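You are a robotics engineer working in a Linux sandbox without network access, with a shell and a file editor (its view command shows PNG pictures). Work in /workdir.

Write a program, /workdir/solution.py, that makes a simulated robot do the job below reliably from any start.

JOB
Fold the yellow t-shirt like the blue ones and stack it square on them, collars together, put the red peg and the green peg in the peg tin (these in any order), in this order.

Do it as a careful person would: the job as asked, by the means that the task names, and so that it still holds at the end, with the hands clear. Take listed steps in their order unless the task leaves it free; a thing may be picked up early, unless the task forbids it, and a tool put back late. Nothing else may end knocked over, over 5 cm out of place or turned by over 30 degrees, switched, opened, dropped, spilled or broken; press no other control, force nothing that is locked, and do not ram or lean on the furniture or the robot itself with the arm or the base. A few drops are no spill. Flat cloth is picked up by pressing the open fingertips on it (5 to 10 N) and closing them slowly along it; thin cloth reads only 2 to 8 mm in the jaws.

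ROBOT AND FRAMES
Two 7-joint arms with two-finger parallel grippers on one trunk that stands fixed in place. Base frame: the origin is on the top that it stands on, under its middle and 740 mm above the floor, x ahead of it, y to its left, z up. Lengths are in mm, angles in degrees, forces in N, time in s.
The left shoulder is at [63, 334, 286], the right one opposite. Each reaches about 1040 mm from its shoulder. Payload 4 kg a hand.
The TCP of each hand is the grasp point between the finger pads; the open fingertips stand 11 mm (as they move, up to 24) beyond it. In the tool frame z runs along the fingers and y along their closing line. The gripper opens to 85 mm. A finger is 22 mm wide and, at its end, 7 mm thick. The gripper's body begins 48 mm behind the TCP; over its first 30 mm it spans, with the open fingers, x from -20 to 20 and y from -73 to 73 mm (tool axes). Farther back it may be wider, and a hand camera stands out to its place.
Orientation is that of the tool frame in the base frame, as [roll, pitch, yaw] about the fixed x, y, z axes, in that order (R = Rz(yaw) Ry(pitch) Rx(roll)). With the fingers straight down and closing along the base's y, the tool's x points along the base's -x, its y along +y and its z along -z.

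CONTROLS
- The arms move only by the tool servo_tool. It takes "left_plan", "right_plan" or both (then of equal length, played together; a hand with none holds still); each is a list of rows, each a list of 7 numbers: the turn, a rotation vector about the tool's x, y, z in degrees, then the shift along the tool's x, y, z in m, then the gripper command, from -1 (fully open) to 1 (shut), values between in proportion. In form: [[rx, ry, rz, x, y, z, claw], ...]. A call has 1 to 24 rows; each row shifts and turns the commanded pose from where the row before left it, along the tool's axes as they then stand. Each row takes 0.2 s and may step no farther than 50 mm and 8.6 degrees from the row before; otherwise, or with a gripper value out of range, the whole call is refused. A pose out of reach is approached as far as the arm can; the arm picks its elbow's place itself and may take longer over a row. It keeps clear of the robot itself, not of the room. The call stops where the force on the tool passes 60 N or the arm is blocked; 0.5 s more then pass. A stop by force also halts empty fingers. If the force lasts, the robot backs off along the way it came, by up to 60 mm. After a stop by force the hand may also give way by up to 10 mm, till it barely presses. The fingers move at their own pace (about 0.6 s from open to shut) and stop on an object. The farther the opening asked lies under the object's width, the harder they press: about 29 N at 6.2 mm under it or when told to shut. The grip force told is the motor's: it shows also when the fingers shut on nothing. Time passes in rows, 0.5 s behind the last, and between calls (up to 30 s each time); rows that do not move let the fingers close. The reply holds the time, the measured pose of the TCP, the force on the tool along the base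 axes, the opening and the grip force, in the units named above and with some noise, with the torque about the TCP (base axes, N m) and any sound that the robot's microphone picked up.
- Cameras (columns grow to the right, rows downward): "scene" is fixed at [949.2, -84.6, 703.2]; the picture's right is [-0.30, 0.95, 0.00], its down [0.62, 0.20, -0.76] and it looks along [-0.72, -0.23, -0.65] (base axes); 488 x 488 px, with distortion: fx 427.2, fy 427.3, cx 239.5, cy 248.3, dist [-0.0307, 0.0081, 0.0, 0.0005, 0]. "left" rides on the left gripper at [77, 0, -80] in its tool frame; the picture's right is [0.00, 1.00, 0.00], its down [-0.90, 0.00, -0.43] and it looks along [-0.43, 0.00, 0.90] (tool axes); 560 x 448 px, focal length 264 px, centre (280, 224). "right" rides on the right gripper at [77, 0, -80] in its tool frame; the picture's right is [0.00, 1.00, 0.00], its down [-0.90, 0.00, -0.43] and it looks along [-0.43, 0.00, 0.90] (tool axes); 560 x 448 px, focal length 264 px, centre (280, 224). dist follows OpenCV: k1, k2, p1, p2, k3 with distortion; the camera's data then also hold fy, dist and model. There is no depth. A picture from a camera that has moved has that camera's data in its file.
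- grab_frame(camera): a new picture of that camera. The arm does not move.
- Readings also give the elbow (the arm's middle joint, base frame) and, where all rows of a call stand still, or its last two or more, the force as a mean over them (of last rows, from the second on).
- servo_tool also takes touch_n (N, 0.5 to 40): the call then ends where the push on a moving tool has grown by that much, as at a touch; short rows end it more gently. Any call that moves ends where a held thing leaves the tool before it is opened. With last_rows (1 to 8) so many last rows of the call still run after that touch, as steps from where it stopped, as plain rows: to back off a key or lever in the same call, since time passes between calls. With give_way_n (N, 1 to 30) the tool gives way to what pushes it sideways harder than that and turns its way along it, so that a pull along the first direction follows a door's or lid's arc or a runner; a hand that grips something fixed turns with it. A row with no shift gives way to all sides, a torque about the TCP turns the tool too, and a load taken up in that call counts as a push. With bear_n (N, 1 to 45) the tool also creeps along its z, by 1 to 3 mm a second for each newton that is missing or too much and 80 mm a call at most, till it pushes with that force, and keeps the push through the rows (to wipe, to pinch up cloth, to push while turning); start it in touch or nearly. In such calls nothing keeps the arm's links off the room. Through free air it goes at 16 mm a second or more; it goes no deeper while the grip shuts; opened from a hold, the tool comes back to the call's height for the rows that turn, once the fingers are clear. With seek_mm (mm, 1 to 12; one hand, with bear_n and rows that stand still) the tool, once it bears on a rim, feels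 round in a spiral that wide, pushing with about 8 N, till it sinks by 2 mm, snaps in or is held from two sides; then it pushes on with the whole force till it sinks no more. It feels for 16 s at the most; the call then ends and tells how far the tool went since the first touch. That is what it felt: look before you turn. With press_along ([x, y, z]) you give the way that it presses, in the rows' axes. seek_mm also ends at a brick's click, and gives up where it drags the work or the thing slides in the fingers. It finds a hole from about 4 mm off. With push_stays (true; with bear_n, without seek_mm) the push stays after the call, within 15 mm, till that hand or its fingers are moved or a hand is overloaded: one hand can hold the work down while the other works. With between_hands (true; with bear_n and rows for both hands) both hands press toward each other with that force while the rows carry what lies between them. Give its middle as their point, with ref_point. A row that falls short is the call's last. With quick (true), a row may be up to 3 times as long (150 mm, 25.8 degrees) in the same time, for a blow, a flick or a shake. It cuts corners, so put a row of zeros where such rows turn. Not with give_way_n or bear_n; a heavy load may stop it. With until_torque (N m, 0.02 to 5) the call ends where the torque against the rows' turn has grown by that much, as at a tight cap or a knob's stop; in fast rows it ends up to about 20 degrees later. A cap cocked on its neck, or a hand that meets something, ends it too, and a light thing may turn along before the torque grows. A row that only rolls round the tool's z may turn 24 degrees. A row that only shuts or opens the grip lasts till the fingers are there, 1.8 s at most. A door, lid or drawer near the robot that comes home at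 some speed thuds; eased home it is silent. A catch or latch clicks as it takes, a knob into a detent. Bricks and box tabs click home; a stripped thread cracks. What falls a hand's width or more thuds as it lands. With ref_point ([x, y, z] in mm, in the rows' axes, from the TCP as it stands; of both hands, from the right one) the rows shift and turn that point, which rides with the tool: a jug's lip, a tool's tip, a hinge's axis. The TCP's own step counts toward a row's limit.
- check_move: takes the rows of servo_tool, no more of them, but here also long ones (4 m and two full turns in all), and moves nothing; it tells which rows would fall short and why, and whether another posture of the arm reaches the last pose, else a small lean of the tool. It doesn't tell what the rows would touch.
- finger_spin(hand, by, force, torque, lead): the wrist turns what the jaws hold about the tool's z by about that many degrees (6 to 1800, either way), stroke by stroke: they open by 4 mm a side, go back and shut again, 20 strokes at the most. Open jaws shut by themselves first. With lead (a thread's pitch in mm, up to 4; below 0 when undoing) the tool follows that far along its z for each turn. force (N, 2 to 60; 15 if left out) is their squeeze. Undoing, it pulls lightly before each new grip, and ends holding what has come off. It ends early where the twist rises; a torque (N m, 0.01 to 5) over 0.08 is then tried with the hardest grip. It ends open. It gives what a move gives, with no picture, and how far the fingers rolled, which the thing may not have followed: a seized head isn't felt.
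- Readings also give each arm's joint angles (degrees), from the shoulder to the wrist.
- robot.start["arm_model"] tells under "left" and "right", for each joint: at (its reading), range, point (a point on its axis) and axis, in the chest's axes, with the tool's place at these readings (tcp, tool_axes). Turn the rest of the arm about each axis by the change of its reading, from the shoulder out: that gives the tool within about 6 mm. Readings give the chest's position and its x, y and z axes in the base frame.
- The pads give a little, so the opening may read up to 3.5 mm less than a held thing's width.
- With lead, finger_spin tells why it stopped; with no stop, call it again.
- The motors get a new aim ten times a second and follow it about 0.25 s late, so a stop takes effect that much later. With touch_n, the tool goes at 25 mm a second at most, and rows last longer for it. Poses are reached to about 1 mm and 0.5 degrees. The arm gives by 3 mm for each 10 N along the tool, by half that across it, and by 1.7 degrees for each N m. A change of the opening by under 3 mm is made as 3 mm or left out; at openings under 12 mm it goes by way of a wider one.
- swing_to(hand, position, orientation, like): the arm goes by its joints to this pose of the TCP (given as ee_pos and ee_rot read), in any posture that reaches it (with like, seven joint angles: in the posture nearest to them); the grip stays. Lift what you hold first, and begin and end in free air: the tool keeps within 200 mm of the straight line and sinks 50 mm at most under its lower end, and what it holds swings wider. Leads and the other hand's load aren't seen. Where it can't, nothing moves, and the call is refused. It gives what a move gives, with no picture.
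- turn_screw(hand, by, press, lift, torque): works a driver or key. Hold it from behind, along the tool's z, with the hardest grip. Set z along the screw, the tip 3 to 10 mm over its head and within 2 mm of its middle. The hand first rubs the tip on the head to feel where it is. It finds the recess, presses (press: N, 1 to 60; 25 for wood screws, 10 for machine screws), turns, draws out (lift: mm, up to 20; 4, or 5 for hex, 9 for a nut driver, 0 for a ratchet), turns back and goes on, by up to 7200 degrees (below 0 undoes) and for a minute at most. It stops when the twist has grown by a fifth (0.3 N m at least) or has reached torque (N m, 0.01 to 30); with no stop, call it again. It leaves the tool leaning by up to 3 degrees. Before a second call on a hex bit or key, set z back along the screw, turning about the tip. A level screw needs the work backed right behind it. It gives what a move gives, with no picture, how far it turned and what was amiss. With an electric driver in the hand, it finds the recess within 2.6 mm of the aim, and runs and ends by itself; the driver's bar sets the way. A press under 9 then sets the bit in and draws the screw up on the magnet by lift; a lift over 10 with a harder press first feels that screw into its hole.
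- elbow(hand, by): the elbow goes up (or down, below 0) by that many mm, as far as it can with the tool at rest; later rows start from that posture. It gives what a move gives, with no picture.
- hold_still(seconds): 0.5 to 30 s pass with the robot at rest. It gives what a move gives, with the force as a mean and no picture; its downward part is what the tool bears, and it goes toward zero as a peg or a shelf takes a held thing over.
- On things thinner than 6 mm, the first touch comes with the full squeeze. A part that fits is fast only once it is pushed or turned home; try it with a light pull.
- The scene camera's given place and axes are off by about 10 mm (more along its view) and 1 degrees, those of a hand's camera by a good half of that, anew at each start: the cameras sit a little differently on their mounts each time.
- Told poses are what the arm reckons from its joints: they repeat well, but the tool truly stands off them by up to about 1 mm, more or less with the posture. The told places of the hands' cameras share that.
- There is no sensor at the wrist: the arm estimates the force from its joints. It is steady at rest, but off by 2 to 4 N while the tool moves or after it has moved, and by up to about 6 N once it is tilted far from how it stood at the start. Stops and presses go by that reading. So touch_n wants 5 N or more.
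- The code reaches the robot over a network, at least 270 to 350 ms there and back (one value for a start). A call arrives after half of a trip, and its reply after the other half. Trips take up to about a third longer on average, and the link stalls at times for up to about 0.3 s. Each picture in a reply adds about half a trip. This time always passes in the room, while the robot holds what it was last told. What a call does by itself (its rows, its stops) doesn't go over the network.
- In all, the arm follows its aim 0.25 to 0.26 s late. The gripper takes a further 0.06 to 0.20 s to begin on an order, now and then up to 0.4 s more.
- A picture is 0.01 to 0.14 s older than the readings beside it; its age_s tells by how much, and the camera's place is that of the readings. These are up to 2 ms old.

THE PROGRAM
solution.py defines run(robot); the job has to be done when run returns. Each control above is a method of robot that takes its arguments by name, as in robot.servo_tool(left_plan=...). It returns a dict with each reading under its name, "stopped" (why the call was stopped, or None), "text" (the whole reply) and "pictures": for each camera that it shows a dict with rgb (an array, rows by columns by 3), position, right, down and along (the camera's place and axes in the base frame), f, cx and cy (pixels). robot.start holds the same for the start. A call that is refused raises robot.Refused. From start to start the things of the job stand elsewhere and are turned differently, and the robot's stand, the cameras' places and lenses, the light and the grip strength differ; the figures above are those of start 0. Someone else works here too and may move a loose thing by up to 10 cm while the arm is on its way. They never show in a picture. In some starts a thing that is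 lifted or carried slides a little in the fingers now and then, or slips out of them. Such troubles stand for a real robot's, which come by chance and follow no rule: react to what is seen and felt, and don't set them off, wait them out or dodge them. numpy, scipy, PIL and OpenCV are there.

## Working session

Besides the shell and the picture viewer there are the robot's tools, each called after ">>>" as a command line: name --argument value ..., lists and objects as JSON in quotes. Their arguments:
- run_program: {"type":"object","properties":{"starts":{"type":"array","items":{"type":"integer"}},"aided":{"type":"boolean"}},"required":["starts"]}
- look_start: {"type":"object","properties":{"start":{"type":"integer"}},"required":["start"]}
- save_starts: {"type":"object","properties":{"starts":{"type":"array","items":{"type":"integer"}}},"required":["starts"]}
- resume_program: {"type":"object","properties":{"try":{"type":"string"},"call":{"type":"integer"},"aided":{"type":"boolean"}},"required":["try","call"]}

Start 0 reads:
time: 0.0
left_ee_pos: [536.7, -84.9, 314.4]
left_ee_rot: [-179.9, 0.0, 180.0]
left_contact_force: [0.0, 0.0, 0.0]
left_ft_torque: [0.0, 0.0, 0.0]
left_width: 85.3
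left_grip_force: 0.1
left_joint angles: [37.7, 51.6, -15.3, 25.4, 12.2, 103.6, 135.6]
left_elbow: [323.1, 133.9, 549.0]
right_ee_pos: [448.9, -604.1, 257.7]
right_ee_rot: [-179.9, 0.0, 180.0]
right_contact_force: [0.0, 0.0, 0.0]
right_ft_torque: [0.0, 0.0, 0.0]
right_width: 85.3
right_grip_force: 0.1
right_joint angles: [-21.3, 25.4, 21.4, 84.3, -9.4, 72.0, -136.3]
right_elbow: [228.1, -402.0, 664.9]
chest position: [-0.0, -0.0, 285.8]
chest axes: [[1.0, 0.0, 0.0], [0.0, 1.0, 0.0], [0.0, 0.0, 1.0]]
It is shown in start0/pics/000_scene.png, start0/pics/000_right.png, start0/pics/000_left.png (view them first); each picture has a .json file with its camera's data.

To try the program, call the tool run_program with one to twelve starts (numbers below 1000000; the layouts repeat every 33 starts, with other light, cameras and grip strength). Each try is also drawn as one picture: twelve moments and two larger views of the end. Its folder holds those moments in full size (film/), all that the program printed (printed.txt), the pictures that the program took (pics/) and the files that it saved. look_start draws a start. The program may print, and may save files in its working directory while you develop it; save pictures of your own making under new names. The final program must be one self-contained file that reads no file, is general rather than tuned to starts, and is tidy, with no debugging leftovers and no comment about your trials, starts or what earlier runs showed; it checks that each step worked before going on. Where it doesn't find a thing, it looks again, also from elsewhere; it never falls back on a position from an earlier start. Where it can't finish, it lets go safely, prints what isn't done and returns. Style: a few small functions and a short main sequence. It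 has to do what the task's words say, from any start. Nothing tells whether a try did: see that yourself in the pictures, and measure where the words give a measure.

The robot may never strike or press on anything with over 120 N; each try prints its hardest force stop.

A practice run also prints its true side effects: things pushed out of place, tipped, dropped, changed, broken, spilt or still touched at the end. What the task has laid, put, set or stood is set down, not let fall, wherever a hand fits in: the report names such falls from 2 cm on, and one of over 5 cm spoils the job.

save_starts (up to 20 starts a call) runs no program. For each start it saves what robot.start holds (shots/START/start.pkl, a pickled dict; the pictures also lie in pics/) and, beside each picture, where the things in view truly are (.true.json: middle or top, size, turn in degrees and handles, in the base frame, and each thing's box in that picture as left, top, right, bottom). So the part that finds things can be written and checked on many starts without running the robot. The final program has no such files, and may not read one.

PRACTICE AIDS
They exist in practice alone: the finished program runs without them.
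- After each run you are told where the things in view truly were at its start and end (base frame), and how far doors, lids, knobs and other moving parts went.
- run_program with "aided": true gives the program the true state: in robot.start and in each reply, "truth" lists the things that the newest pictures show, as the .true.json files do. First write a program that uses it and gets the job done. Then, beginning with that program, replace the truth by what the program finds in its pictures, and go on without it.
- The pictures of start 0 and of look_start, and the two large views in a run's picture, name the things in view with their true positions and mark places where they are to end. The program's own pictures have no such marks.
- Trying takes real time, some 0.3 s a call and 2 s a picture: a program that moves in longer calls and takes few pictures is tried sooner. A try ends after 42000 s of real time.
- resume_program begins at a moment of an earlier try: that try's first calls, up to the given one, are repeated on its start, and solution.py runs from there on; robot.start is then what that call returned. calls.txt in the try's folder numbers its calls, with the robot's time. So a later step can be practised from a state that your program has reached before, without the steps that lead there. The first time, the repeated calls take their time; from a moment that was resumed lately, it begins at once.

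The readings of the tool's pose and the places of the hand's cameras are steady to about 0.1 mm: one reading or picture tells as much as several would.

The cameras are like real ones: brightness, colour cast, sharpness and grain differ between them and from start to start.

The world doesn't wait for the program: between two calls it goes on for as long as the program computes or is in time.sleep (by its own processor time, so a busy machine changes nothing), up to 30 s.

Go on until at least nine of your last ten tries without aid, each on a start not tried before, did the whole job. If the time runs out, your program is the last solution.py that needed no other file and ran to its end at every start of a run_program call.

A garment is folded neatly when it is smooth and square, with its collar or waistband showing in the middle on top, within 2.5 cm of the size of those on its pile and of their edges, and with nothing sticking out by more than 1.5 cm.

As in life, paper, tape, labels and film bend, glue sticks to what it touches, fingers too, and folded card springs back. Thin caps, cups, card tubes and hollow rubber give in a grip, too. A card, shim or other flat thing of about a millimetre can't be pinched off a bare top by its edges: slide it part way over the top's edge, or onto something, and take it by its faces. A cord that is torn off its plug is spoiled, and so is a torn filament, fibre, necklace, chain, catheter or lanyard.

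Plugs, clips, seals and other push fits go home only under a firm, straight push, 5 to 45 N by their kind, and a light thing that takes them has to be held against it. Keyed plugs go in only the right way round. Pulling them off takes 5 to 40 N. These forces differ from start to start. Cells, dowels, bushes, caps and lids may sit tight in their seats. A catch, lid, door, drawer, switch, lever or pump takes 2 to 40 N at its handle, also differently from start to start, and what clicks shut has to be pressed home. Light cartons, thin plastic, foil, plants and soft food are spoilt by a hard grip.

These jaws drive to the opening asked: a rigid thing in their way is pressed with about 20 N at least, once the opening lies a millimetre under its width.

```bash
cd /workdir; ls -laR . | head -50; cat start0/pics/*.json; nproc; free -g; python3 -c "import cv2, scipy, numpy; print(cv2.__version__, scipy.__version__, numpy.__version__)"; pip list 2>/dev/null
```

```text
.:
total 16
drwxr-xr-x  4 agent agent 4096 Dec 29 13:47 .
drwxr-xr-x 22 root  root  4096 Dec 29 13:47 ..
drwxr-xr-x  2 agent agent 4096 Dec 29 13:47 pics
drwxr-xr-x  3 agent agent 4096 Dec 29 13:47 start0

./pics:
total 8
drwxr-xr-x 2 agent agent 4096 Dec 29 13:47 .
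drwxr-xr-x 4 agent agent 4096 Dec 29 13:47 ..

./start0:
total 12
drwxr-xr-x 3 agent agent 4096 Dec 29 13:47 .
drwxr-xr-x 4 agent agent 4096 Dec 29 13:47 ..
drwxr-xr-x 2 agent agent 4096 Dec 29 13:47 pics

./start0/pics:
total 976
drwxr-xr-x 2 agent agent   4096 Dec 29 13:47 .
drwxr-xr-x 3 agent agent   4096 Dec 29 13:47 ..
-rw-r--r-- 1 agent agent    193 Jan  1  1970 000_left.json
-rw-r--r-- 1 agent agent 311102 Jan  1  1970 000_left.png
-rw-r--r-- 1 agent agent    194 Jan  1  1970 000_right.json
-rw-r--r-- 1 agent agent 327739 Jan  1  1970 000_right.png
-rw-r--r-- 1 agent agent    267 Jan  1  1970 000_scene.json
-rw-r--r-- 1 agent agent 335330 Jan  1  1970 000_scene.png
{"position": [460.0, -85.0, 394.3], "right": [0.0014, 1.0, -0.0014], "down": [0.9026, -0.0006, 0.4304], "along": [0.4304, -0.0018, -0.9026], "f": 264.5, "cx": 280.0, "cy": 224.0, "age_s": 0.04}{"position": [371.8, -604.1, 337.5], "right": [0.0011, 1.0, -0.001], "down": [0.9021, -0.0005, 0.4315], "along": [0.4315, -0.0013, -0.9021], "f": 264.5, "cx": 280.0, "cy": 224.0, "age_s": 0.026}{"position": [949.2, -84.6, 703.2], "right": [-0.3031, 0.953, 0.0], "down": [0.6185, 0.1967, -0.7608], "along": [-0.725, -0.2306, -0.649], "f": 427.2, "cx": 239.5, "cy": 248.3, "fy": 427.3, "dist": [-0.0307, 0.0081, 0.0, 0.0005, 0], "model": "radial", "age_s": 0.032}2
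               total        used        free      shared  buff/cache   available
Mem:               3           0           3           0           0           3
Swap:              0           0           0
4.12.0 1.16.1 2.3.5
```

View /workdir/start0/pics/000_scene.png

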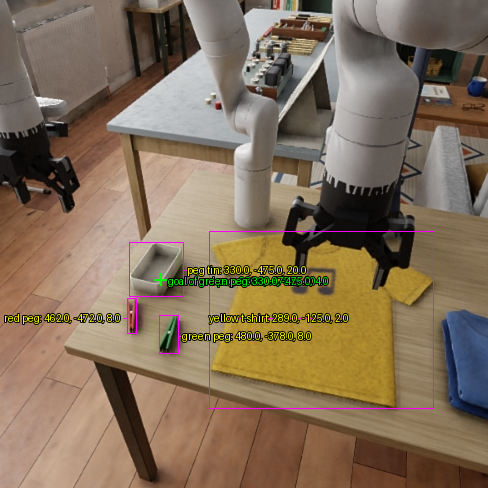

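View /workdir/start0/pics/000_left.png

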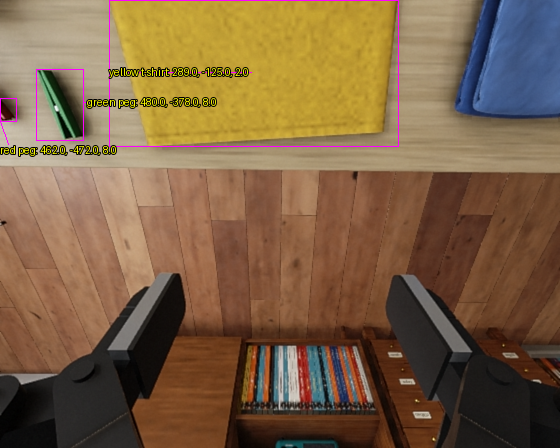

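View /workdir/start0/pics/000_right.png

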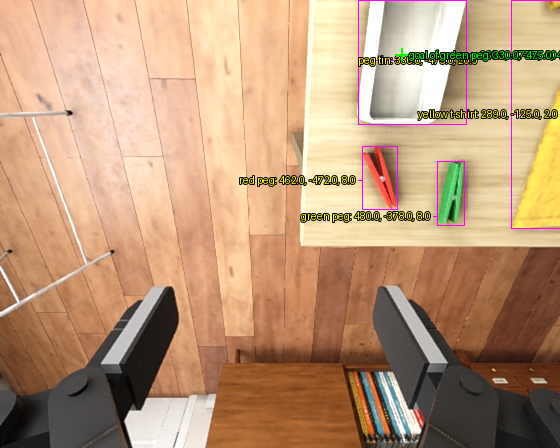

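>>> save_starts --starts '[0,1,2,3,4,5,6,7,8,9,10,11,12,13,14,15,16,17,18,19]'

```text
shots/0: start.pkl, pics/000_scene.true.json, pics/000_right.true.json, pics/000_left.true.json
shots/1: start.pkl, pics/000_scene.true.json, pics/000_right.true.json, pics/000_left.true.json
shots/2: start.pkl, pics/000_scene.true.json, pics/000_right.true.json, pics/000_left.true.json
shots/3: start.pkl, pics/000_scene.true.json, pics/000_right.true.json, pics/000_left.true.json
shots/4: start.pkl, pics/000_scene.true.json, pics/000_right.true.json, pics/000_left.true.json
shots/5: start.pkl, pics/000_scene.true.json, pics/000_right.true.json, pics/000_left.true.json
shots/6: start.pkl, pics/000_scene.true.json, pics/000_right.true.json, pics/000_left.true.json
shots/7: start.pkl, pics/000_scene.true.json, pics/000_right.true.json, pics/000_left.true.json
shots/8: start.pkl, pics/000_scene.true.json, pics/000_right.true.json, pics/000_left.true.json
shots/9: start.pkl, pics/000_scene.true.json, pics/000_right.true.json, pics/000_left.true.json
shots/10: start.pkl, pics/000_scene.true.json, pics/000_right.true.json, pics/000_left.true.json
shots/11: start.pkl, pics/000_scene.true.json, pics/000_right.true.json, pics/000_left.true.json
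shots/12: start.pkl, pics/000_scene.true.json, pics/000_right.true.json, pics/000_left.true.json
shots/13: start.pkl, pics/000_scene.true.json, pics/000_right.true.json, pics/000_left.true.json
shots/14: start.pkl, pics/000_scene.true.json, pics/000_right.true.json, pics/000_left.true.json
shots/15: start.pkl, pics/000_scene.true.json, pics/000_right.true.json, pics/000_left.true.json
shots/16: start.pkl, pics/000_scene.true.json, pics/000_right.true.json, pics/000_left.true.json
shots/17: start.pkl, pics/000_scene.true.json, pics/000_right.true.json, pics/000_left.true.json
shots/18: start.pkl, pics/000_scene.true.json, pics/000_right.true.json, pics/000_left.true.json
shots/19: start.pkl, pics/000_scene.true.json, pics/000_right.true.json, pics/000_left.true.json
```

>>> look_start --start 1

```text
time: 0.0
left_ee_pos: [539.9, -60.8, 290.9]
left_ee_rot: [180.0, 0.0, 180.0]
left_contact_force: [0.0, 0.0, 0.0]
left_ft_torque: [0.0, 0.0, 0.0]
left_width: 85.0
left_grip_force: 0.0
left_joint angles: [34.2, 47.5, -15.5, 38.4, 11.4, 95.0, 136.2]
left_elbow: [319.1, 161.0, 571.0]
right_ee_pos: [364.4, -560.4, 342.2]
right_ee_rot: [-179.8, 0.0, -179.8]
right_contact_force: [0.0, 0.0, 0.0]
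right_ft_torque: [0.0, 0.0, 0.0]
right_width: 85.0
right_grip_force: 0.1
right_joint angles: [-20.3, 9.6, 20.4, 89.8, -3.2, 81.1, -138.8]
right_elbow: [125.9, -361.2, 700.0]
chest position: [-0.0, -0.1, 285.8]
chest axes: [[1.0, 0.0, 0.0], [0.0, 1.0, 0.0], [0.0, 0.0, 1.0]]
pictures: runs/002_start1/pics/000_scene.png, runs/002_start1/pics/000_right.png, runs/002_start1/pics/000_left.png
```

```bash
cd /workdir; ls shots/0 shots/0/pics; cat shots/0/pics/*.true.json; echo; python3 -c "
import pickle
d=pickle.load(open('shots/0/start.pkl','rb'))
for k,v in d.items():
    if k=='pictures':
        for c,p in v.items(): print(c,{a:(b if a!='rgb' else b.shape) for a,b in p.items()})
    else: print(k,repr(v))
"
python3 -c "
import cv2,numpy as np
for n,r in enumerate([range(0,9),range(9,18)]):
    ims=[cv2.imread(f'shots/{i}/pics/000_scene.png') for i in r]
    ims=[cv2.resize(i,(488,488)) for i in ims]
    cv2.imwrite(f'/tmp/m{n}.png',np.vstack([np.hstack(ims[k*3:k*3+3]) for k in range(3)]))
"
```

```text
shots/0:
pics
start.pkl

shots/0/pics:
000_left.json
000_left.png
000_left.true.json
000_right.json
000_right.png
000_right.true.json
000_scene.json
000_scene.png
000_scene.true.json
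{"time_s": 0.0, "things": [{"name": "yellow t-shirt", "centre": [289.0, -125.0, 2.0], "corners": [[508.0, 57.0, 2.0], [157.0, 118.0, 3.0], [192.0, -385.0, 3.0], [532.0, -275.0, 2.0]], "top_z": 8.0, "own_corners": [[532.0, -275.0, 2.0], [508.0, 57.0, 2.0], [157.0, 118.0, 3.0], [192.0, -385.0, 3.0]], "lies_open": 1.0, "neck": [86.0, -140.0, 2.0], "box": [109, 0, 398, 146]}, {"name": "red peg", "centre": [462.0, -472.0, 8.0], "size": [82.0, 18.0, 16.0], "yaw": 28.0, "tilt": 0, "foot_top_z": [0.0, 16.0], "box": [0, 98, 16, 121]}, {"name": "peg tin", "top": [330.0, -475.0, 4.0], "size": [66.0, 116.0], "yaw": 90.0}, {"name": "green peg", "centre": [480.0, -378.0, 8.0], "size": [82.0, 18.0, 16.0], "yaw": -173.0, "tilt": 0, "foot_top_z": [0.0, 16.0], "box": [36, 69, 83, 140]}, {"name": "peg tin", "centre": [330.0, -475.0, 20.0], "size": [75.0, 125.0, 40.0], "yaw": 90.0, "tilt": 0, "foot_top_z": [0.0, 40.0]}]}{"time_s": 0.0, "things": [{"name": "yellow t-shirt", "centre": [289.0, -125.0, 2.0], "corners": [[508.0, 57.0, 2.0], [157.0, 118.0, 3.0], [192.0, -385.0, 3.0], [532.0, -275.0, 2.0]], "top_z": 8.0, "own_corners": [[532.0, -275.0, 2.0], [508.0, 57.0, 2.0], [157.0, 118.0, 3.0], [192.0, -385.0, 3.0]], "lies_open": 1.0, "neck": [86.0, -140.0, 2.0], "box": [511, 0, 560, 228]}, {"name": "red peg", "centre": [462.0, -472.0, 8.0], "size": [82.0, 18.0, 16.0], "yaw": 28.0, "tilt": 0, "foot_top_z": [0.0, 16.0], "box": [362, 146, 397, 209]}, {"name": "peg tin", "top": [330.0, -475.0, 4.0], "size": [66.0, 116.0], "yaw": 90.0}, {"name": "green peg", "centre": [480.0, -378.0, 8.0], "size": [82.0, 18.0, 16.0], "yaw": -173.0, "tilt": 0, "foot_top_z": [0.0, 16.0], "box": [437, 161, 464, 225]}, {"name": "peg tin", "centre": [330.0, -475.0, 20.0], "size": [75.0, 125.0, 40.0], "yaw": 90.0, "tilt":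 0, "foot_top_z": [0.0, 40.0], "box": [358, 0, 466, 124]}]}{"time_s": 0.0, "things": [{"name": "yellow t-shirt", "centre": [289.0, -125.0, 2.0], "corners": [[508.0, 57.0, 2.0], [157.0, 118.0, 3.0], [192.0, -385.0, 3.0], [532.0, -275.0, 2.0]], "top_z": 8.0, "own_corners": [[532.0, -275.0, 2.0], [508.0, 57.0, 2.0], [157.0, 118.0, 3.0], [192.0, -385.0, 3.0]], "lies_open": 1.0, "neck": [86.0, -140.0, 2.0], "box": [209, 231, 433, 408]}, {"name": "red peg", "centre": [462.0, -472.0, 8.0], "size": [82.0, 18.0, 16.0], "yaw": 28.0, "tilt": 0, "foot_top_z": [0.0, 16.0], "box": [127, 298, 136, 333]}, {"name": "peg tin", "top": [330.0, -475.0, 4.0], "size": [66.0, 116.0], "yaw": 90.0}, {"name": "green peg", "centre": [480.0, -378.0, 8.0], "size": [82.0, 18.0, 16.0], "yaw": -173.0, "tilt": 0, "foot_top_z": [0.0, 16.0], "box": [159, 315, 178, 353]}, {"name": "peg tin", "centre": [330.0, -475.0, 20.0], "size": [75.0, 125.0, 40.0], "yaw": 90.0, "tilt": 0, "foot_top_z": [0.0, 40.0], "box": [129, 242, 183, 296]}]}
stopped None
text 'time: 0.0\nleft_ee_pos: [536.7, -84.9, 314.4]\nleft_ee_rot: [-179.9, 0.0, 180.0]\nleft_contact_force: [0.0, 0.0, 0.0]\nleft_ft_torque: [0.0, 0.0, 0.0]\nleft_width: 85.3\nleft_grip_force: 0.1\nleft_joint angles: [37.7, 51.6, -15.3, 25.4, 12.2, 103.6, 135.6]\nleft_elbow: [323.1, 133.9, 549.0]\nright_ee_pos: [448.9, -604.1, 257.7]\nright_ee_rot: [-179.9, 0.0, 180.0]\nright_contact_force: [0.0, 0.0, 0.0]\nright_ft_torque: [0.0, 0.0, 0.0]\nright_width: 85.3\nright_grip_force: 0.1\nright_joint angles: [-21.3, 25.4, 21.4, 84.3, -9.4, 72.0, -136.3]\nright_elbow: [228.1, -402.0, 664.9]\nchest position: [-0.0, -0.0, 285.8]\nchest axes: [[1.0, 0.0, 0.0], [0.0, 1.0, 0.0], [0.0, 0.0, 1.0]]'
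time 0.0
left_ee_pos [536.7, -84.9, 314.4]
left_ee_rot [-179.9, 0.0, 180.0]
left_contact_force [0.0, 0.0, 0.0]
left_ft_torque [0.0, 0.0, 0.0]
left_width 85.3
left_grip_force 0.1
left_joint angles [37.7, 51.6, -15.3, 25.4, 12.2, 103.6, 135.6]
left_elbow [323.1, 133.9, 549.0]
right_ee_pos [448.9, -604.1, 257.7]
right_ee_rot [-179.9, 0.0, 180.0]
right_contact_force [0.0, 0.0, 0.0]
right_ft_torque [0.0, 0.0, 0.0]
right_width 85.3
right_grip_force 0.1
right_joint angles [-21.3, 25.4, 21.4, 84.3, -9.4, 72.0, -136.3]
right_elbow [228.1, -402.0, 664.9]
chest position [-0.0, -0.0, 285.8]
chest axes [[1.0, 0.0, 0.0], [0.0, 1.0, 0.0], [0.0, 0.0, 1.0]]
scene {'position': array([949.2, -84.6, 703.2]), 'right': array([-0.3031,  0.953 ,  0.    ]), 'down': array([ 0.6185,  0.1967, -0.7608]), 'along': array([-0.725 , -0.2306, -0.649 ]), 'f': 427.2, 'cx': 239.5, 'cy': 248.3, 'fy': 427.3, 'dist': array([-0.0307,  0.0081,  0.    ,  0.0005,  0.    ]), 'model': 'radial', 'age_s': 0.032, 'rgb': (488, 488, 3)}
right {'position': array([ 371.8, -604.1,  337.5]), 'right': array([ 0.0011,  1.    , -0.001 ]), 'down': array([ 9.021e-01, -5.000e-04,  4.315e-01]), 'along': array([ 0.4315, -0.0013, -0.9021]), 'f': 264.5, 'cx': 280.0, 'cy': 224.0, 'age_s': 0.026, 'rgb': (448, 560, 3)}
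left {'position': array([460. , -85. , 394.3]), 'right': array([ 0.0014,  1.    , -0.0014]), 'down': array([ 9.026e-01, -6.000e-04,  4.304e-01]), 'along': array([ 0.4304, -0.0018, -0.9026]), 'f': 264.5, 'cx': 280.0, 'cy': 224.0, 'age_s': 0.04, 'rgb': (448, 560, 3)}
arm_model {'left': {'at': [37.69, 51.57, -15.26, 25.44, 12.17, 103.63, 135.58], 'range': [[-175.0, 175.0], [-126.0, 126.0], [-175.0, 175.0], [2.0, 145.0], [-175.0, 175.0], [-117.0, 117.0], [-175.0, 175.0]], 'point': [[60.0, 330.0, -128.3], [63.3, 334.3, 0.0], [197.6, 238.5, 130.8], [323.4, 133.5, 262.9], [463.6, -12.3, 313.5], [537.0, -84.4, 338.6], [536.9, -84.9, 171.1]], 'axis': [[0.0, 0.0, -1.0], [0.6114, 0.7913, 0.0], [0.6199, -0.479, 0.6215], [0.7193, 0.6634, -0.2062], [0.6945, -0.6795, 0.2367], [0.6996, 0.7145, -0.0014], [-0.0002, -0.0018, -1.0]], 'slides': [False, False, False, False, False, False, False], 'tcp': [536.8, -85.1, 29.1], 'tool_axes': [[-1.0, -0.0004, 0.0002], [-0.0004, 1.0, -0.0018], [-0.0002, -0.0018, -1.0]]}, 'right': {'at': [-21.32, 25.42, 21.37, 84.26, -9.42, 72.0, -136.26], 'range': [[-175.0, 175.0], [-126.0, 126.0], [-175.0, 175.0], [2.0, 145.0], [-175.0, 175.0], [-117.0, 117.0], [-175.0, 175.0]], 'point': [[60.0, -330.0, -128.3], [58.0, -335.0, 0.0], [139.9, -373.8, 190.0], [228.1, -401.8, 379.1], [375.6, -534.1, 314.0], [448.5, -603.7, 281.4], [448.8, -603.8, 114.0]], 'axis': [[0.0, 0.0, 1.0], [0.3635, 0.9316, 0.0], [-0.3999, 0.156, -0.9032], [0.6451, 0.7479, -0.1564], [-0.6878, 0.6576, 0.3074], [0.6909, 0.723, -0.0008], [-0.0007, 0.0017, 1.0]], 'slides': [False, False, False, False, False, False, False], 'tcp': [448.9, -604.1, -28.1], 'tool_axes': [[-1.0, -0.0007, -0.0007], [-0.0007, 1.0, -0.0017], [0.0007, -0.0017, -1.0]]}}
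```

View /tmp/m0.png

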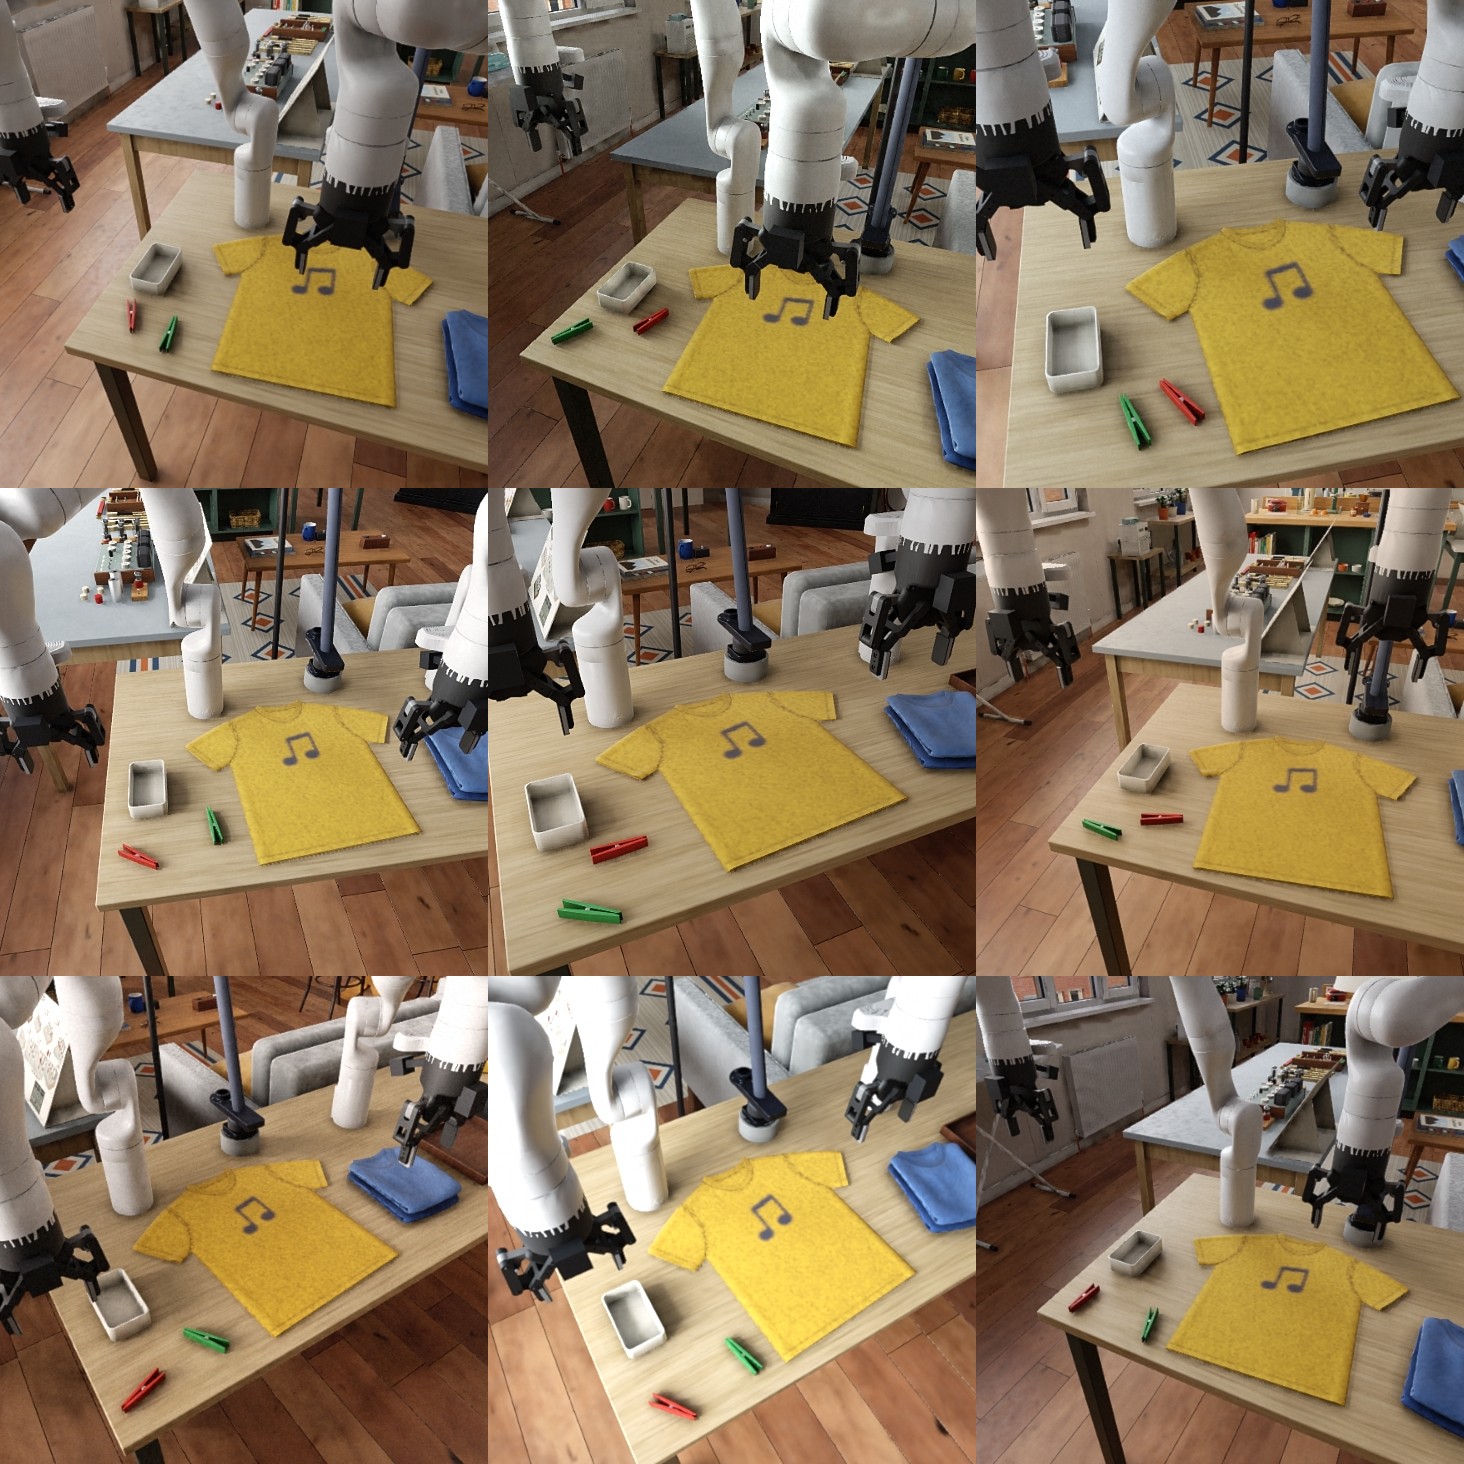

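```bash
cd /workdir; python3 -c "
import json
for i in range(20):
    seen={}
    for c in ['scene','left','right']:
        for t in json.load(open(f'shots/{i}/pics/000_{c}.true.json'))['things']:
            t.pop('box',None)
            seen[(t['name'],'top' in t)]=t
    print('---',i)
    for k,t in seen.items():
        if k[1]: continue
        t.pop('corners',None)
        print('  ',{a:b for a,b in t.items()})
"
```

```text
--- 0
   {'name': 'yellow t-shirt', 'centre': [289.0, -125.0, 2.0], 'top_z': 8.0, 'own_corners': [[532.0, -275.0, 2.0], [508.0, 57.0, 2.0], [157.0, 118.0, 3.0], [192.0, -385.0, 3.0]], 'lies_open': 1.0, 'neck': [86.0, -140.0, 2.0]}
   {'name': 'red peg', 'centre': [462.0, -472.0, 8.0], 'size': [82.0, 18.0, 16.0], 'yaw': 28.0, 'tilt': 0, 'foot_top_z': [0.0, 16.0]}
   {'name': 'green peg', 'centre': [480.0, -378.0, 8.0], 'size': [82.0, 18.0, 16.0], 'yaw': -173.0, 'tilt': 0, 'foot_top_z': [0.0, 16.0]}
   {'name': 'peg tin', 'centre': [330.0, -475.0, 20.0], 'size': [75.0, 125.0, 40.0], 'yaw': 90.0, 'tilt': 0, 'foot_top_z': [0.0, 40.0]}
--- 1
   {'name': 'yellow t-shirt', 'centre': [289.0, -125.0, 2.0], 'top_z': 8.0, 'own_corners': [[532.0, -275.0, 2.0], [508.0, 57.0, 2.0], [157.0, 118.0, 3.0], [192.0, -385.0, 3.0]], 'lies_open': 1.0, 'neck': [86.0, -140.0, 2.0]}
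   {'name': 'red peg', 'centre': [390.0, -378.0, 8.0], 'size': [82.0, 18.0, 16.0], 'yaw': 159.0, 'tilt': 0, 'foot_top_z': [0.0, 16.0]}
   {'name': 'green peg', 'centre': [480.0, -509.0, 8.0], 'size': [82.0, 18.0, 16.0], 'yaw': -26.0, 'tilt': 0, 'foot_top_z': [0.0, 16.0]}
   {'name': 'peg tin', 'centre': [330.0, -475.0, 20.0], 'size': [75.0, 125.0, 40.0], 'yaw': 90.0, 'tilt': 0, 'foot_top_z': [0.0, 40.0]}
   {'name': 'folded blue t-shirt', 'centre': [359.0, 251.0, 31.0], 'size': [189.0, 229.0, 21.0], 'yaw': 102.0, 'tilt': 0, 'foot_top_z': [21.0, 42.0]}
--- 2
   {'name': 'yellow t-shirt', 'centre': [289.0, -125.0, 2.0], 'top_z': 8.0, 'own_corners': [[532.0, -275.0, 2.0], [508.0, 57.0, 2.0], [157.0, 118.0, 3.0], [192.0, -385.0, 3.0]], 'lies_open': 1.0, 'neck': [86.0, -140.0, 2.0]}
   {'name': 'red peg', 'centre': [440.0, -334.0, 8.0], 'size': [82.0, 18.0, 16.0], 'yaw': -148.0, 'tilt': 0, 'foot_top_z': [0.0, 16.0]}
   {'name': 'green peg', 'centre': [459.0, -401.0, 8.0], 'size': [82.0, 18.0, 16.0], 'yaw': -164.0, 'tilt': 0, 'foot_top_z': [0.0, 16.0]}
   {'name': 'peg tin', 'centre': [330.0, -475.0, 20.0], 'size': [75.0, 125.0, 40.0], 'yaw': 90.0, 'tilt': 0, 'foot_top_z': [0.0, 40.0]}
   {'name': 'folded blue t-shirt', 'centre': [322.0, 260.0, 10.0], 'size': [189.0, 229.0, 21.0], 'yaw': 85.0, 'tilt': 0, 'foot_top_z': [-2.0, 22.0]}
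--- 3
   {'name': 'yellow t-shirt', 'centre': [289.0, -125.0, 2.0], 'top_z': 8.0, 'own_corners': [[532.0, -275.0, 2.0], [508.0, 57.0, 2.0], [157.0, 118.0, 3.0], [192.0, -385.0, 3.0]], 'lies_open': 1.0, 'neck': [86.0, -140.0, 2.0]}
   {'name': 'red peg', 'centre': [486.0, -494.0, 8.0], 'size': [82.0, 18.0, 16.0], 'yaw': 56.0, 'tilt': 0, 'foot_top_z': [0.0, 16.0]}
   {'name': 'green peg', 'centre': [434.0, -349.0, 8.0], 'size': [82.0, 18.0, 16.0], 'yaw': -172.0, 'tilt': 0, 'foot_top_z': [0.0, 16.0]}
   {'name': 'peg tin', 'centre': [330.0, -475.0, 20.0], 'size': [75.0, 125.0, 40.0], 'yaw': 90.0, 'tilt': 0, 'foot_top_z': [0.0, 40.0]}
   {'name': 'folded blue t-shirt', 'centre': [347.0, 257.0, 10.0], 'size': [189.0, 229.0, 21.0], 'yaw': 83.0, 'tilt': 0, 'foot_top_z': [-2.0, 22.0]}
--- 4
   {'name': 'yellow t-shirt', 'centre': [289.0, -125.0, 2.0], 'top_z': 8.0, 'own_corners': [[532.0, -275.0, 2.0], [508.0, 57.0, 2.0], [157.0, 118.0, 3.0], [192.0, -385.0, 3.0]], 'lies_open': 1.0, 'neck': [86.0, -140.0, 2.0]}
   {'name': 'red peg', 'centre': [434.0, -402.0, 8.0], 'size': [82.0, 18.0, 16.0], 'yaw': 89.0, 'tilt': 0, 'foot_top_z': [0.0, 16.0]}
   {'name': 'green peg', 'centre': [528.0, -463.0, 8.0], 'size': [82.0, 18.0, 16.0], 'yaw': 56.0, 'tilt': 0, 'foot_top_z': [0.0, 16.0]}
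   {'name': 'peg tin', 'centre': [330.0, -475.0, 20.0], 'size': [75.0, 125.0, 40.0], 'yaw': 90.0, 'tilt': 0, 'foot_top_z': [0.0, 40.0]}
   {'name': 'folded blue t-shirt', 'centre': [382.0, 241.0, 10.0], 'size': [189.0, 229.0, 21.0], 'yaw': 72.0, 'tilt': 0, 'foot_top_z': [-2.0, 22.0]}
--- 5
   {'name': 'yellow t-shirt', 'centre': [301.0, -146.0, 2.0], 'top_z': 9.0, 'own_corners': [[547.0, -290.0, 2.0], [516.0, 42.0, 2.0], [163.0, 95.0, 3.0], [211.0, -408.0, 3.0]], 'lies_open': 1.0, 'neck': [99.0, -165.0, 2.0]}
   {'name': 'red peg', 'centre': [457.0, -383.0, 8.0], 'size': [82.0, 18.0, 16.0], 'yaw': 108.0, 'tilt': 0, 'foot_top_z': [0.0, 16.0]}
   {'name': 'green peg', 'centre': [514.0, -483.0, 8.0], 'size': [82.0, 18.0, 16.0], 'yaw': -97.0, 'tilt': 0, 'foot_top_z': [0.0, 16.0]}
   {'name': 'peg tin', 'centre': [330.0, -475.0, 20.0], 'size': [75.0, 125.0, 40.0], 'yaw': 90.0, 'tilt': 0, 'foot_top_z': [0.0, 40.0]}
   {'name': 'folded blue t-shirt', 'centre': [264.0, 251.0, 10.0], 'size': [189.0, 229.0, 21.0], 'yaw': 85.0, 'tilt': 0, 'foot_top_z': [-2.0, 22.0]}
--- 6
   {'name': 'yellow t-shirt', 'centre': [289.0, -125.0, 2.0], 'top_z': 8.0, 'own_corners': [[532.0, -275.0, 2.0], [508.0, 57.0, 2.0], [157.0, 118.0, 3.0], [192.0, -385.0, 3.0]], 'lies_open': 1.0, 'neck': [86.0, -140.0, 2.0]}
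   {'name': 'red peg', 'centre': [501.0, -507.0, 8.0], 'size': [82.0, 18.0, 16.0], 'yaw': -72.0, 'tilt': 0, 'foot_top_z': [0.0, 16.0]}
   {'name': 'green peg', 'centre': [472.0, -377.0, 8.0], 'size': [82.0, 18.0, 16.0], 'yaw': -146.0, 'tilt': 0, 'foot_top_z': [0.0, 16.0]}
   {'name': 'peg tin', 'centre': [330.0, -475.0, 20.0], 'size': [75.0, 125.0, 40.0], 'yaw': 90.0, 'tilt': 0, 'foot_top_z': [0.0, 40.0]}
   {'name': 'folded blue t-shirt', 'centre': [351.0, 221.0, 10.0], 'size': [189.0, 229.0, 21.0], 'yaw': 86.0, 'tilt': 0, 'foot_top_z': [-2.0, 22.0]}
--- 7
   {'name': 'yellow t-shirt', 'centre': [289.0, -125.0, 2.0], 'top_z': 8.0, 'own_corners': [[532.0, -275.0, 2.0], [508.0, 57.0, 2.0], [157.0, 118.0, 3.0], [192.0, -385.0, 3.0]], 'lies_open': 1.0, 'neck': [86.0, -140.0, 2.0]}
   {'name': 'red peg', 'centre': [505.0, -482.0, 8.0], 'size': [82.0, 18.0, 16.0], 'yaw': 39.0, 'tilt': 0, 'foot_top_z': [0.0, 16.0]}
   {'name': 'green peg', 'centre': [483.0, -336.0, 8.0], 'size': [82.0, 18.0, 16.0], 'yaw': -166.0, 'tilt': 0, 'foot_top_z': [0.0, 16.0]}
   {'name': 'peg tin', 'centre': [330.0, -475.0, 20.0], 'size': [75.0, 125.0, 40.0], 'yaw': 90.0, 'tilt': 0, 'foot_top_z': [0.0, 40.0]}
   {'name': 'folded blue t-shirt', 'centre': [369.0, 256.0, 10.0], 'size': [189.0, 229.0, 21.0], 'yaw': 76.0, 'tilt': 0, 'foot_top_z': [-2.0, 22.0]}
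--- 8
   {'name': 'yellow t-shirt', 'centre': [289.0, -125.0, 2.0], 'top_z': 8.0, 'own_corners': [[532.0, -275.0, 2.0], [508.0, 57.0, 2.0], [157.0, 118.0, 3.0], [192.0, -385.0, 3.0]], 'lies_open': 1.0, 'neck': [86.0, -140.0, 2.0]}
   {'name': 'red peg', 'centre': [496.0, -498.0, 8.0], 'size': [82.0, 18.0, 16.0], 'yaw': -3.0, 'tilt': 0, 'foot_top_z': [0.0, 16.0]}
   {'name': 'green peg', 'centre': [498.0, -331.0, 8.0], 'size': [82.0, 18.0, 16.0], 'yaw': 18.0, 'tilt': 0, 'foot_top_z': [0.0, 16.0]}
   {'name': 'folded blue t-shirt', 'centre': [370.0, 241.0, 10.0], 'size': [189.0, 229.0, 21.0], 'yaw': 82.0, 'tilt': 0, 'foot_top_z': [-2.0, 22.0]}
   {'name': 'peg tin', 'centre': [330.0, -475.0, 20.0], 'size': [75.0, 125.0, 40.0], 'yaw': 90.0, 'tilt': 0, 'foot_top_z': [0.0, 40.0]}
--- 9
   {'name': 'yellow t-shirt', 'centre': [289.0, -125.0, 2.0], 'top_z': 8.0, 'own_corners': [[532.0, -275.0, 2.0], [508.0, 57.0, 2.0], [157.0, 118.0, 3.0], [192.0, -385.0, 3.0]], 'lies_open': 1.0, 'neck': [86.0, -140.0, 2.0]}
   {'name': 'red peg', 'centre': [446.0, -514.0, 8.0], 'size': [82.0, 18.0, 16.0], 'yaw': -62.0, 'tilt': 0, 'foot_top_z': [0.0, 16.0]}
   {'name': 'green peg', 'centre': [435.0, -340.0, 8.0], 'size': [82.0, 18.0, 16.0], 'yaw': -164.0, 'tilt': 0, 'foot_top_z': [0.0, 16.0]}
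   {'name': 'peg tin', 'centre': [330.0, -475.0, 20.0], 'size': [75.0, 125.0, 40.0], 'yaw': 90.0, 'tilt': 0, 'foot_top_z': [0.0, 40.0]}
--- 10
   {'name': 'yellow t-shirt', 'centre': [289.0, -125.0, 2.0], 'top_z': 8.0, 'own_corners': [[532.0, -275.0, 2.0], [508.0, 57.0, 2.0], [157.0, 118.0, 3.0], [192.0, -385.0, 3.0]], 'lies_open': 1.0, 'neck': [86.0, -140.0, 2.0]}
   {'name': 'red peg', 'centre': [477.0, -515.0, 8.0], 'size': [82.0, 18.0, 16.0], 'yaw': -157.0, 'tilt': 0, 'foot_top_z': [0.0, 16.0]}
   {'name': 'green peg', 'centre': [376.0, -323.0, 8.0], 'size': [82.0, 18.0, 16.0], 'yaw': -174.0, 'tilt': 0, 'foot_top_z': [0.0, 16.0]}
   {'name': 'peg tin', 'centre': [330.0, -475.0, 20.0], 'size': [75.0, 125.0, 40.0], 'yaw': 90.0, 'tilt': 0, 'foot_top_z': [0.0, 40.0]}
   {'name': 'folded blue t-shirt', 'centre': [373.0, 247.0, 10.0], 'size': [189.0, 229.0, 21.0], 'yaw': 90.0, 'tilt': 0, 'foot_top_z': [-2.0, 22.0]}
--- 11
   {'name': 'yellow t-shirt', 'centre': [289.0, -125.0, 2.0], 'top_z': 8.0, 'own_corners': [[532.0, -275.0, 2.0], [508.0, 57.0, 2.0], [157.0, 118.0, 3.0], [192.0, -385.0, 3.0]], 'lies_open': 1.0, 'neck': [86.0, -140.0, 2.0]}
   {'name': 'red peg', 'centre': [457.0, -505.0, 8.0], 'size': [82.0, 18.0, 16.0], 'yaw': -72.0, 'tilt': 0, 'foot_top_z': [0.0, 16.0]}
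   {'name': 'green peg', 'centre': [371.0, -344.0, 8.0], 'size': [82.0, 18.0, 16.0], 'yaw': 169.0, 'tilt': 0, 'foot_top_z': [0.0, 16.0]}
   {'name': 'peg tin', 'centre': [330.0, -475.0, 20.0], 'size': [75.0, 125.0, 40.0], 'yaw': 90.0, 'tilt': 0, 'foot_top_z': [0.0, 40.0]}
--- 12
   {'name': 'yellow t-shirt', 'centre': [289.0, -125.0, 2.0], 'top_z': 8.0, 'own_corners': [[532.0, -275.0, 2.0], [508.0, 57.0, 2.0], [157.0, 118.0, 3.0], [192.0, -385.0, 3.0]], 'lies_open': 1.0, 'neck': [86.0, -140.0, 2.0]}
   {'name': 'red peg', 'centre': [490.0, -487.0, 8.0], 'size': [82.0, 18.0, 16.0], 'yaw': 180.0, 'tilt': 0, 'foot_top_z': [0.0, 16.0]}
   {'name': 'green peg', 'centre': [463.0, -415.0, 8.0], 'size': [82.0, 18.0, 16.0], 'yaw': -42.0, 'tilt': 0, 'foot_top_z': [0.0, 16.0]}
   {'name': 'peg tin', 'centre': [330.0, -475.0, 20.0], 'size': [75.0, 125.0, 40.0], 'yaw': 90.0, 'tilt': 0, 'foot_top_z': [0.0, 40.0]}
   {'name': 'folded blue t-shirt', 'centre': [378.0, 255.0, 10.0], 'size': [189.0, 229.0, 21.0], 'yaw': 83.0, 'tilt': 0, 'foot_top_z': [-2.0, 22.0]}
--- 13
   {'name': 'yellow t-shirt', 'centre': [289.0, -125.0, 2.0], 'top_z': 8.0, 'own_corners': [[532.0, -275.0, 2.0], [508.0, 57.0, 2.0], [157.0, 118.0, 3.0], [192.0, -385.0, 3.0]], 'lies_open': 1.0, 'neck': [86.0, -140.0, 2.0]}
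   {'name': 'red peg', 'centre': [508.0, -496.0, 8.0], 'size': [82.0, 18.0, 16.0], 'yaw': -128.0, 'tilt': 0, 'foot_top_z': [0.0, 16.0]}
   {'name': 'green peg', 'centre': [490.0, -300.0, 8.0], 'size': [82.0, 18.0, 16.0], 'yaw': 175.0, 'tilt': 0, 'foot_top_z': [0.0, 16.0]}
   {'name': 'peg tin', 'centre': [330.0, -475.0, 20.0], 'size': [75.0, 125.0, 40.0], 'yaw': 90.0, 'tilt': 0, 'foot_top_z': [0.0, 40.0]}
   {'name': 'folded blue t-shirt', 'centre': [402.0, 245.0, 10.0], 'size': [189.0, 229.0, 21.0], 'yaw': 94.0, 'tilt': 0, 'foot_top_z': [-2.0, 22.0]}
--- 14
   {'name': 'yellow t-shirt', 'centre': [289.0, -125.0, 2.0], 'top_z': 8.0, 'own_corners': [[532.0, -275.0, 2.0], [508.0, 57.0, 2.0], [157.0, 118.0, 3.0], [192.0, -385.0, 3.0]], 'lies_open': 1.0, 'neck': [86.0, -140.0, 2.0]}
   {'name': 'red peg', 'centre': [460.0, -362.0, 8.0], 'size': [82.0, 18.0, 16.0], 'yaw': 174.0, 'tilt': 0, 'foot_top_z': [0.0, 16.0]}
   {'name': 'green peg', 'centre': [346.0, -315.0, 8.0], 'size': [82.0, 18.0, 16.0], 'yaw': -166.0, 'tilt': 0, 'foot_top_z': [0.0, 16.0]}
   {'name': 'peg tin', 'centre': [330.0, -475.0, 20.0], 'size': [75.0, 125.0, 40.0], 'yaw': 90.0, 'tilt': 0, 'foot_top_z': [0.0, 40.0]}
   {'name': 'folded blue t-shirt', 'centre': [327.0, 253.0, 10.0], 'size': [189.0, 229.0, 21.0], 'yaw': 92.0, 'tilt': 0, 'foot_top_z': [-2.0, 22.0]}
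--- 15
   {'name': 'yellow t-shirt', 'centre': [289.0, -125.0, 2.0], 'top_z': 8.0, 'own_corners': [[532.0, -275.0, 2.0], [508.0, 57.0, 2.0], [157.0, 118.0, 3.0], [192.0, -385.0, 3.0]], 'lies_open': 1.0, 'neck': [86.0, -140.0, 2.0]}
   {'name': 'red peg', 'centre': [468.0, -477.0, 8.0], 'size': [82.0, 18.0, 16.0], 'yaw': -5.0, 'tilt': 0, 'foot_top_z': [0.0, 16.0]}
   {'name': 'green peg', 'centre': [376.0, -406.0, 8.0], 'size': [82.0, 18.0, 16.0], 'yaw': 174.0, 'tilt': 0, 'foot_top_z': [0.0, 16.0]}
   {'name': 'peg tin', 'centre': [330.0, -475.0, 20.0], 'size': [75.0, 125.0, 40.0], 'yaw': 90.0, 'tilt': 0, 'foot_top_z': [0.0, 40.0]}
--- 16
   {'name': 'yellow t-shirt', 'centre': [289.0, -125.0, 2.0], 'top_z': 8.0, 'own_corners': [[532.0, -275.0, 2.0], [508.0, 57.0, 2.0], [157.0, 118.0, 3.0], [192.0, -385.0, 3.0]], 'lies_open': 1.0, 'neck': [86.0, -140.0, 2.0]}
   {'name': 'red peg', 'centre': [426.0, -388.0, 8.0], 'size': [82.0, 18.0, 16.0], 'yaw': 81.0, 'tilt': 0, 'foot_top_z': [0.0, 16.0]}
   {'name': 'green peg', 'centre': [459.0, -497.0, 8.0], 'size': [82.0, 18.0, 16.0], 'yaw': -18.0, 'tilt': 0, 'foot_top_z': [0.0, 16.0]}
   {'name': 'peg tin', 'centre': [330.0, -475.0, 20.0], 'size': [75.0, 125.0, 40.0], 'yaw': 90.0, 'tilt': 0, 'foot_top_z': [0.0, 40.0]}
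   {'name': 'folded blue t-shirt', 'centre': [353.0, 240.0, 10.0], 'size': [189.0, 229.0, 21.0], 'yaw': 94.0, 'tilt': 0, 'foot_top_z': [-2.0, 22.0]}
--- 17
   {'name': 'yellow t-shirt', 'centre': [289.0, -125.0, 2.0], 'top_z': 8.0, 'own_corners': [[532.0, -275.0, 2.0], [508.0, 57.0, 2.0], [157.0, 118.0, 3.0], [192.0, -385.0, 3.0]], 'lies_open': 1.0, 'neck': [86.0, -140.0, 2.0]}
   {'name': 'red peg', 'centre': [474.0, -348.0, 8.0], 'size': [82.0, 18.0, 16.0], 'yaw': 122.0, 'tilt': 0, 'foot_top_z': [0.0, 16.0]}
   {'name': 'green peg', 'centre': [444.0, -507.0, 8.0], 'size': [82.0, 18.0, 16.0], 'yaw': 114.0, 'tilt': 0, 'foot_top_z': [0.0, 16.0]}
   {'name': 'peg tin', 'centre': [330.0, -475.0, 20.0], 'size': [75.0, 125.0, 40.0], 'yaw': 90.0, 'tilt': 0, 'foot_top_z': [0.0, 40.0]}
   {'name': 'folded blue t-shirt', 'centre': [393.0, 245.0, 10.0], 'size': [189.0, 229.0, 21.0], 'yaw': 86.0, 'tilt': 0, 'foot_top_z': [-2.0, 22.0]}
--- 18
   {'name': 'yellow t-shirt', 'centre': [289.0, -125.0, 2.0], 'top_z': 8.0, 'own_corners': [[532.0, -275.0, 2.0], [508.0, 57.0, 2.0], [157.0, 118.0, 3.0], [192.0, -385.0, 3.0]], 'lies_open': 1.0, 'neck': [86.0, -140.0, 2.0]}
   {'name': 'red peg', 'centre': [469.0, -531.0, 8.0], 'size': [82.0, 18.0, 16.0], 'yaw': 178.0, 'tilt': 0, 'foot_top_z': [0.0, 16.0]}
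   {'name': 'green peg', 'centre': [465.0, -406.0, 8.0], 'size': [82.0, 18.0, 16.0], 'yaw': 168.0, 'tilt': 0, 'foot_top_z': [0.0, 16.0]}
   {'name': 'peg tin', 'centre': [330.0, -475.0, 20.0], 'size': [75.0, 125.0, 40.0], 'yaw': 90.0, 'tilt': 0, 'foot_top_z': [0.0, 40.0]}
   {'name': 'folded blue t-shirt', 'centre': [345.0, 230.0, 10.0], 'size': [189.0, 229.0, 21.0], 'yaw': 90.0, 'tilt': 0, 'foot_top_z': [-2.0, 22.0]}
--- 19
   {'name': 'yellow t-shirt', 'centre': [289.0, -125.0, 2.0], 'top_z': 8.0, 'own_corners': [[532.0, -275.0, 2.0], [508.0, 57.0, 2.0], [157.0, 118.0, 3.0], [192.0, -385.0, 3.0]], 'lies_open': 1.0, 'neck': [86.0, -140.0, 2.0]}
   {'name': 'red peg', 'centre': [496.0, -500.0, 8.0], 'size': [82.0, 18.0, 16.0], 'yaw': 100.0, 'tilt': 0, 'foot_top_z': [0.0, 16.0]}
   {'name': 'green peg', 'centre': [446.0, -356.0, 8.0], 'size': [82.0, 18.0, 16.0], 'yaw': 175.0, 'tilt': 0, 'foot_top_z': [0.0, 16.0]}
   {'name': 'peg tin', 'centre': [330.0, -475.0, 20.0], 'size': [75.0, 125.0, 40.0], 'yaw': 90.0, 'tilt': 0, 'foot_top_z': [0.0, 40.0]}
   {'name': 'folded blue t-shirt', 'centre': [366.0, 251.0, 10.0], 'size': [189.0, 229.0, 21.0], 'yaw': 93.0, 'tilt': 0, 'foot_top_z': [-2.0, 22.0]}
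```

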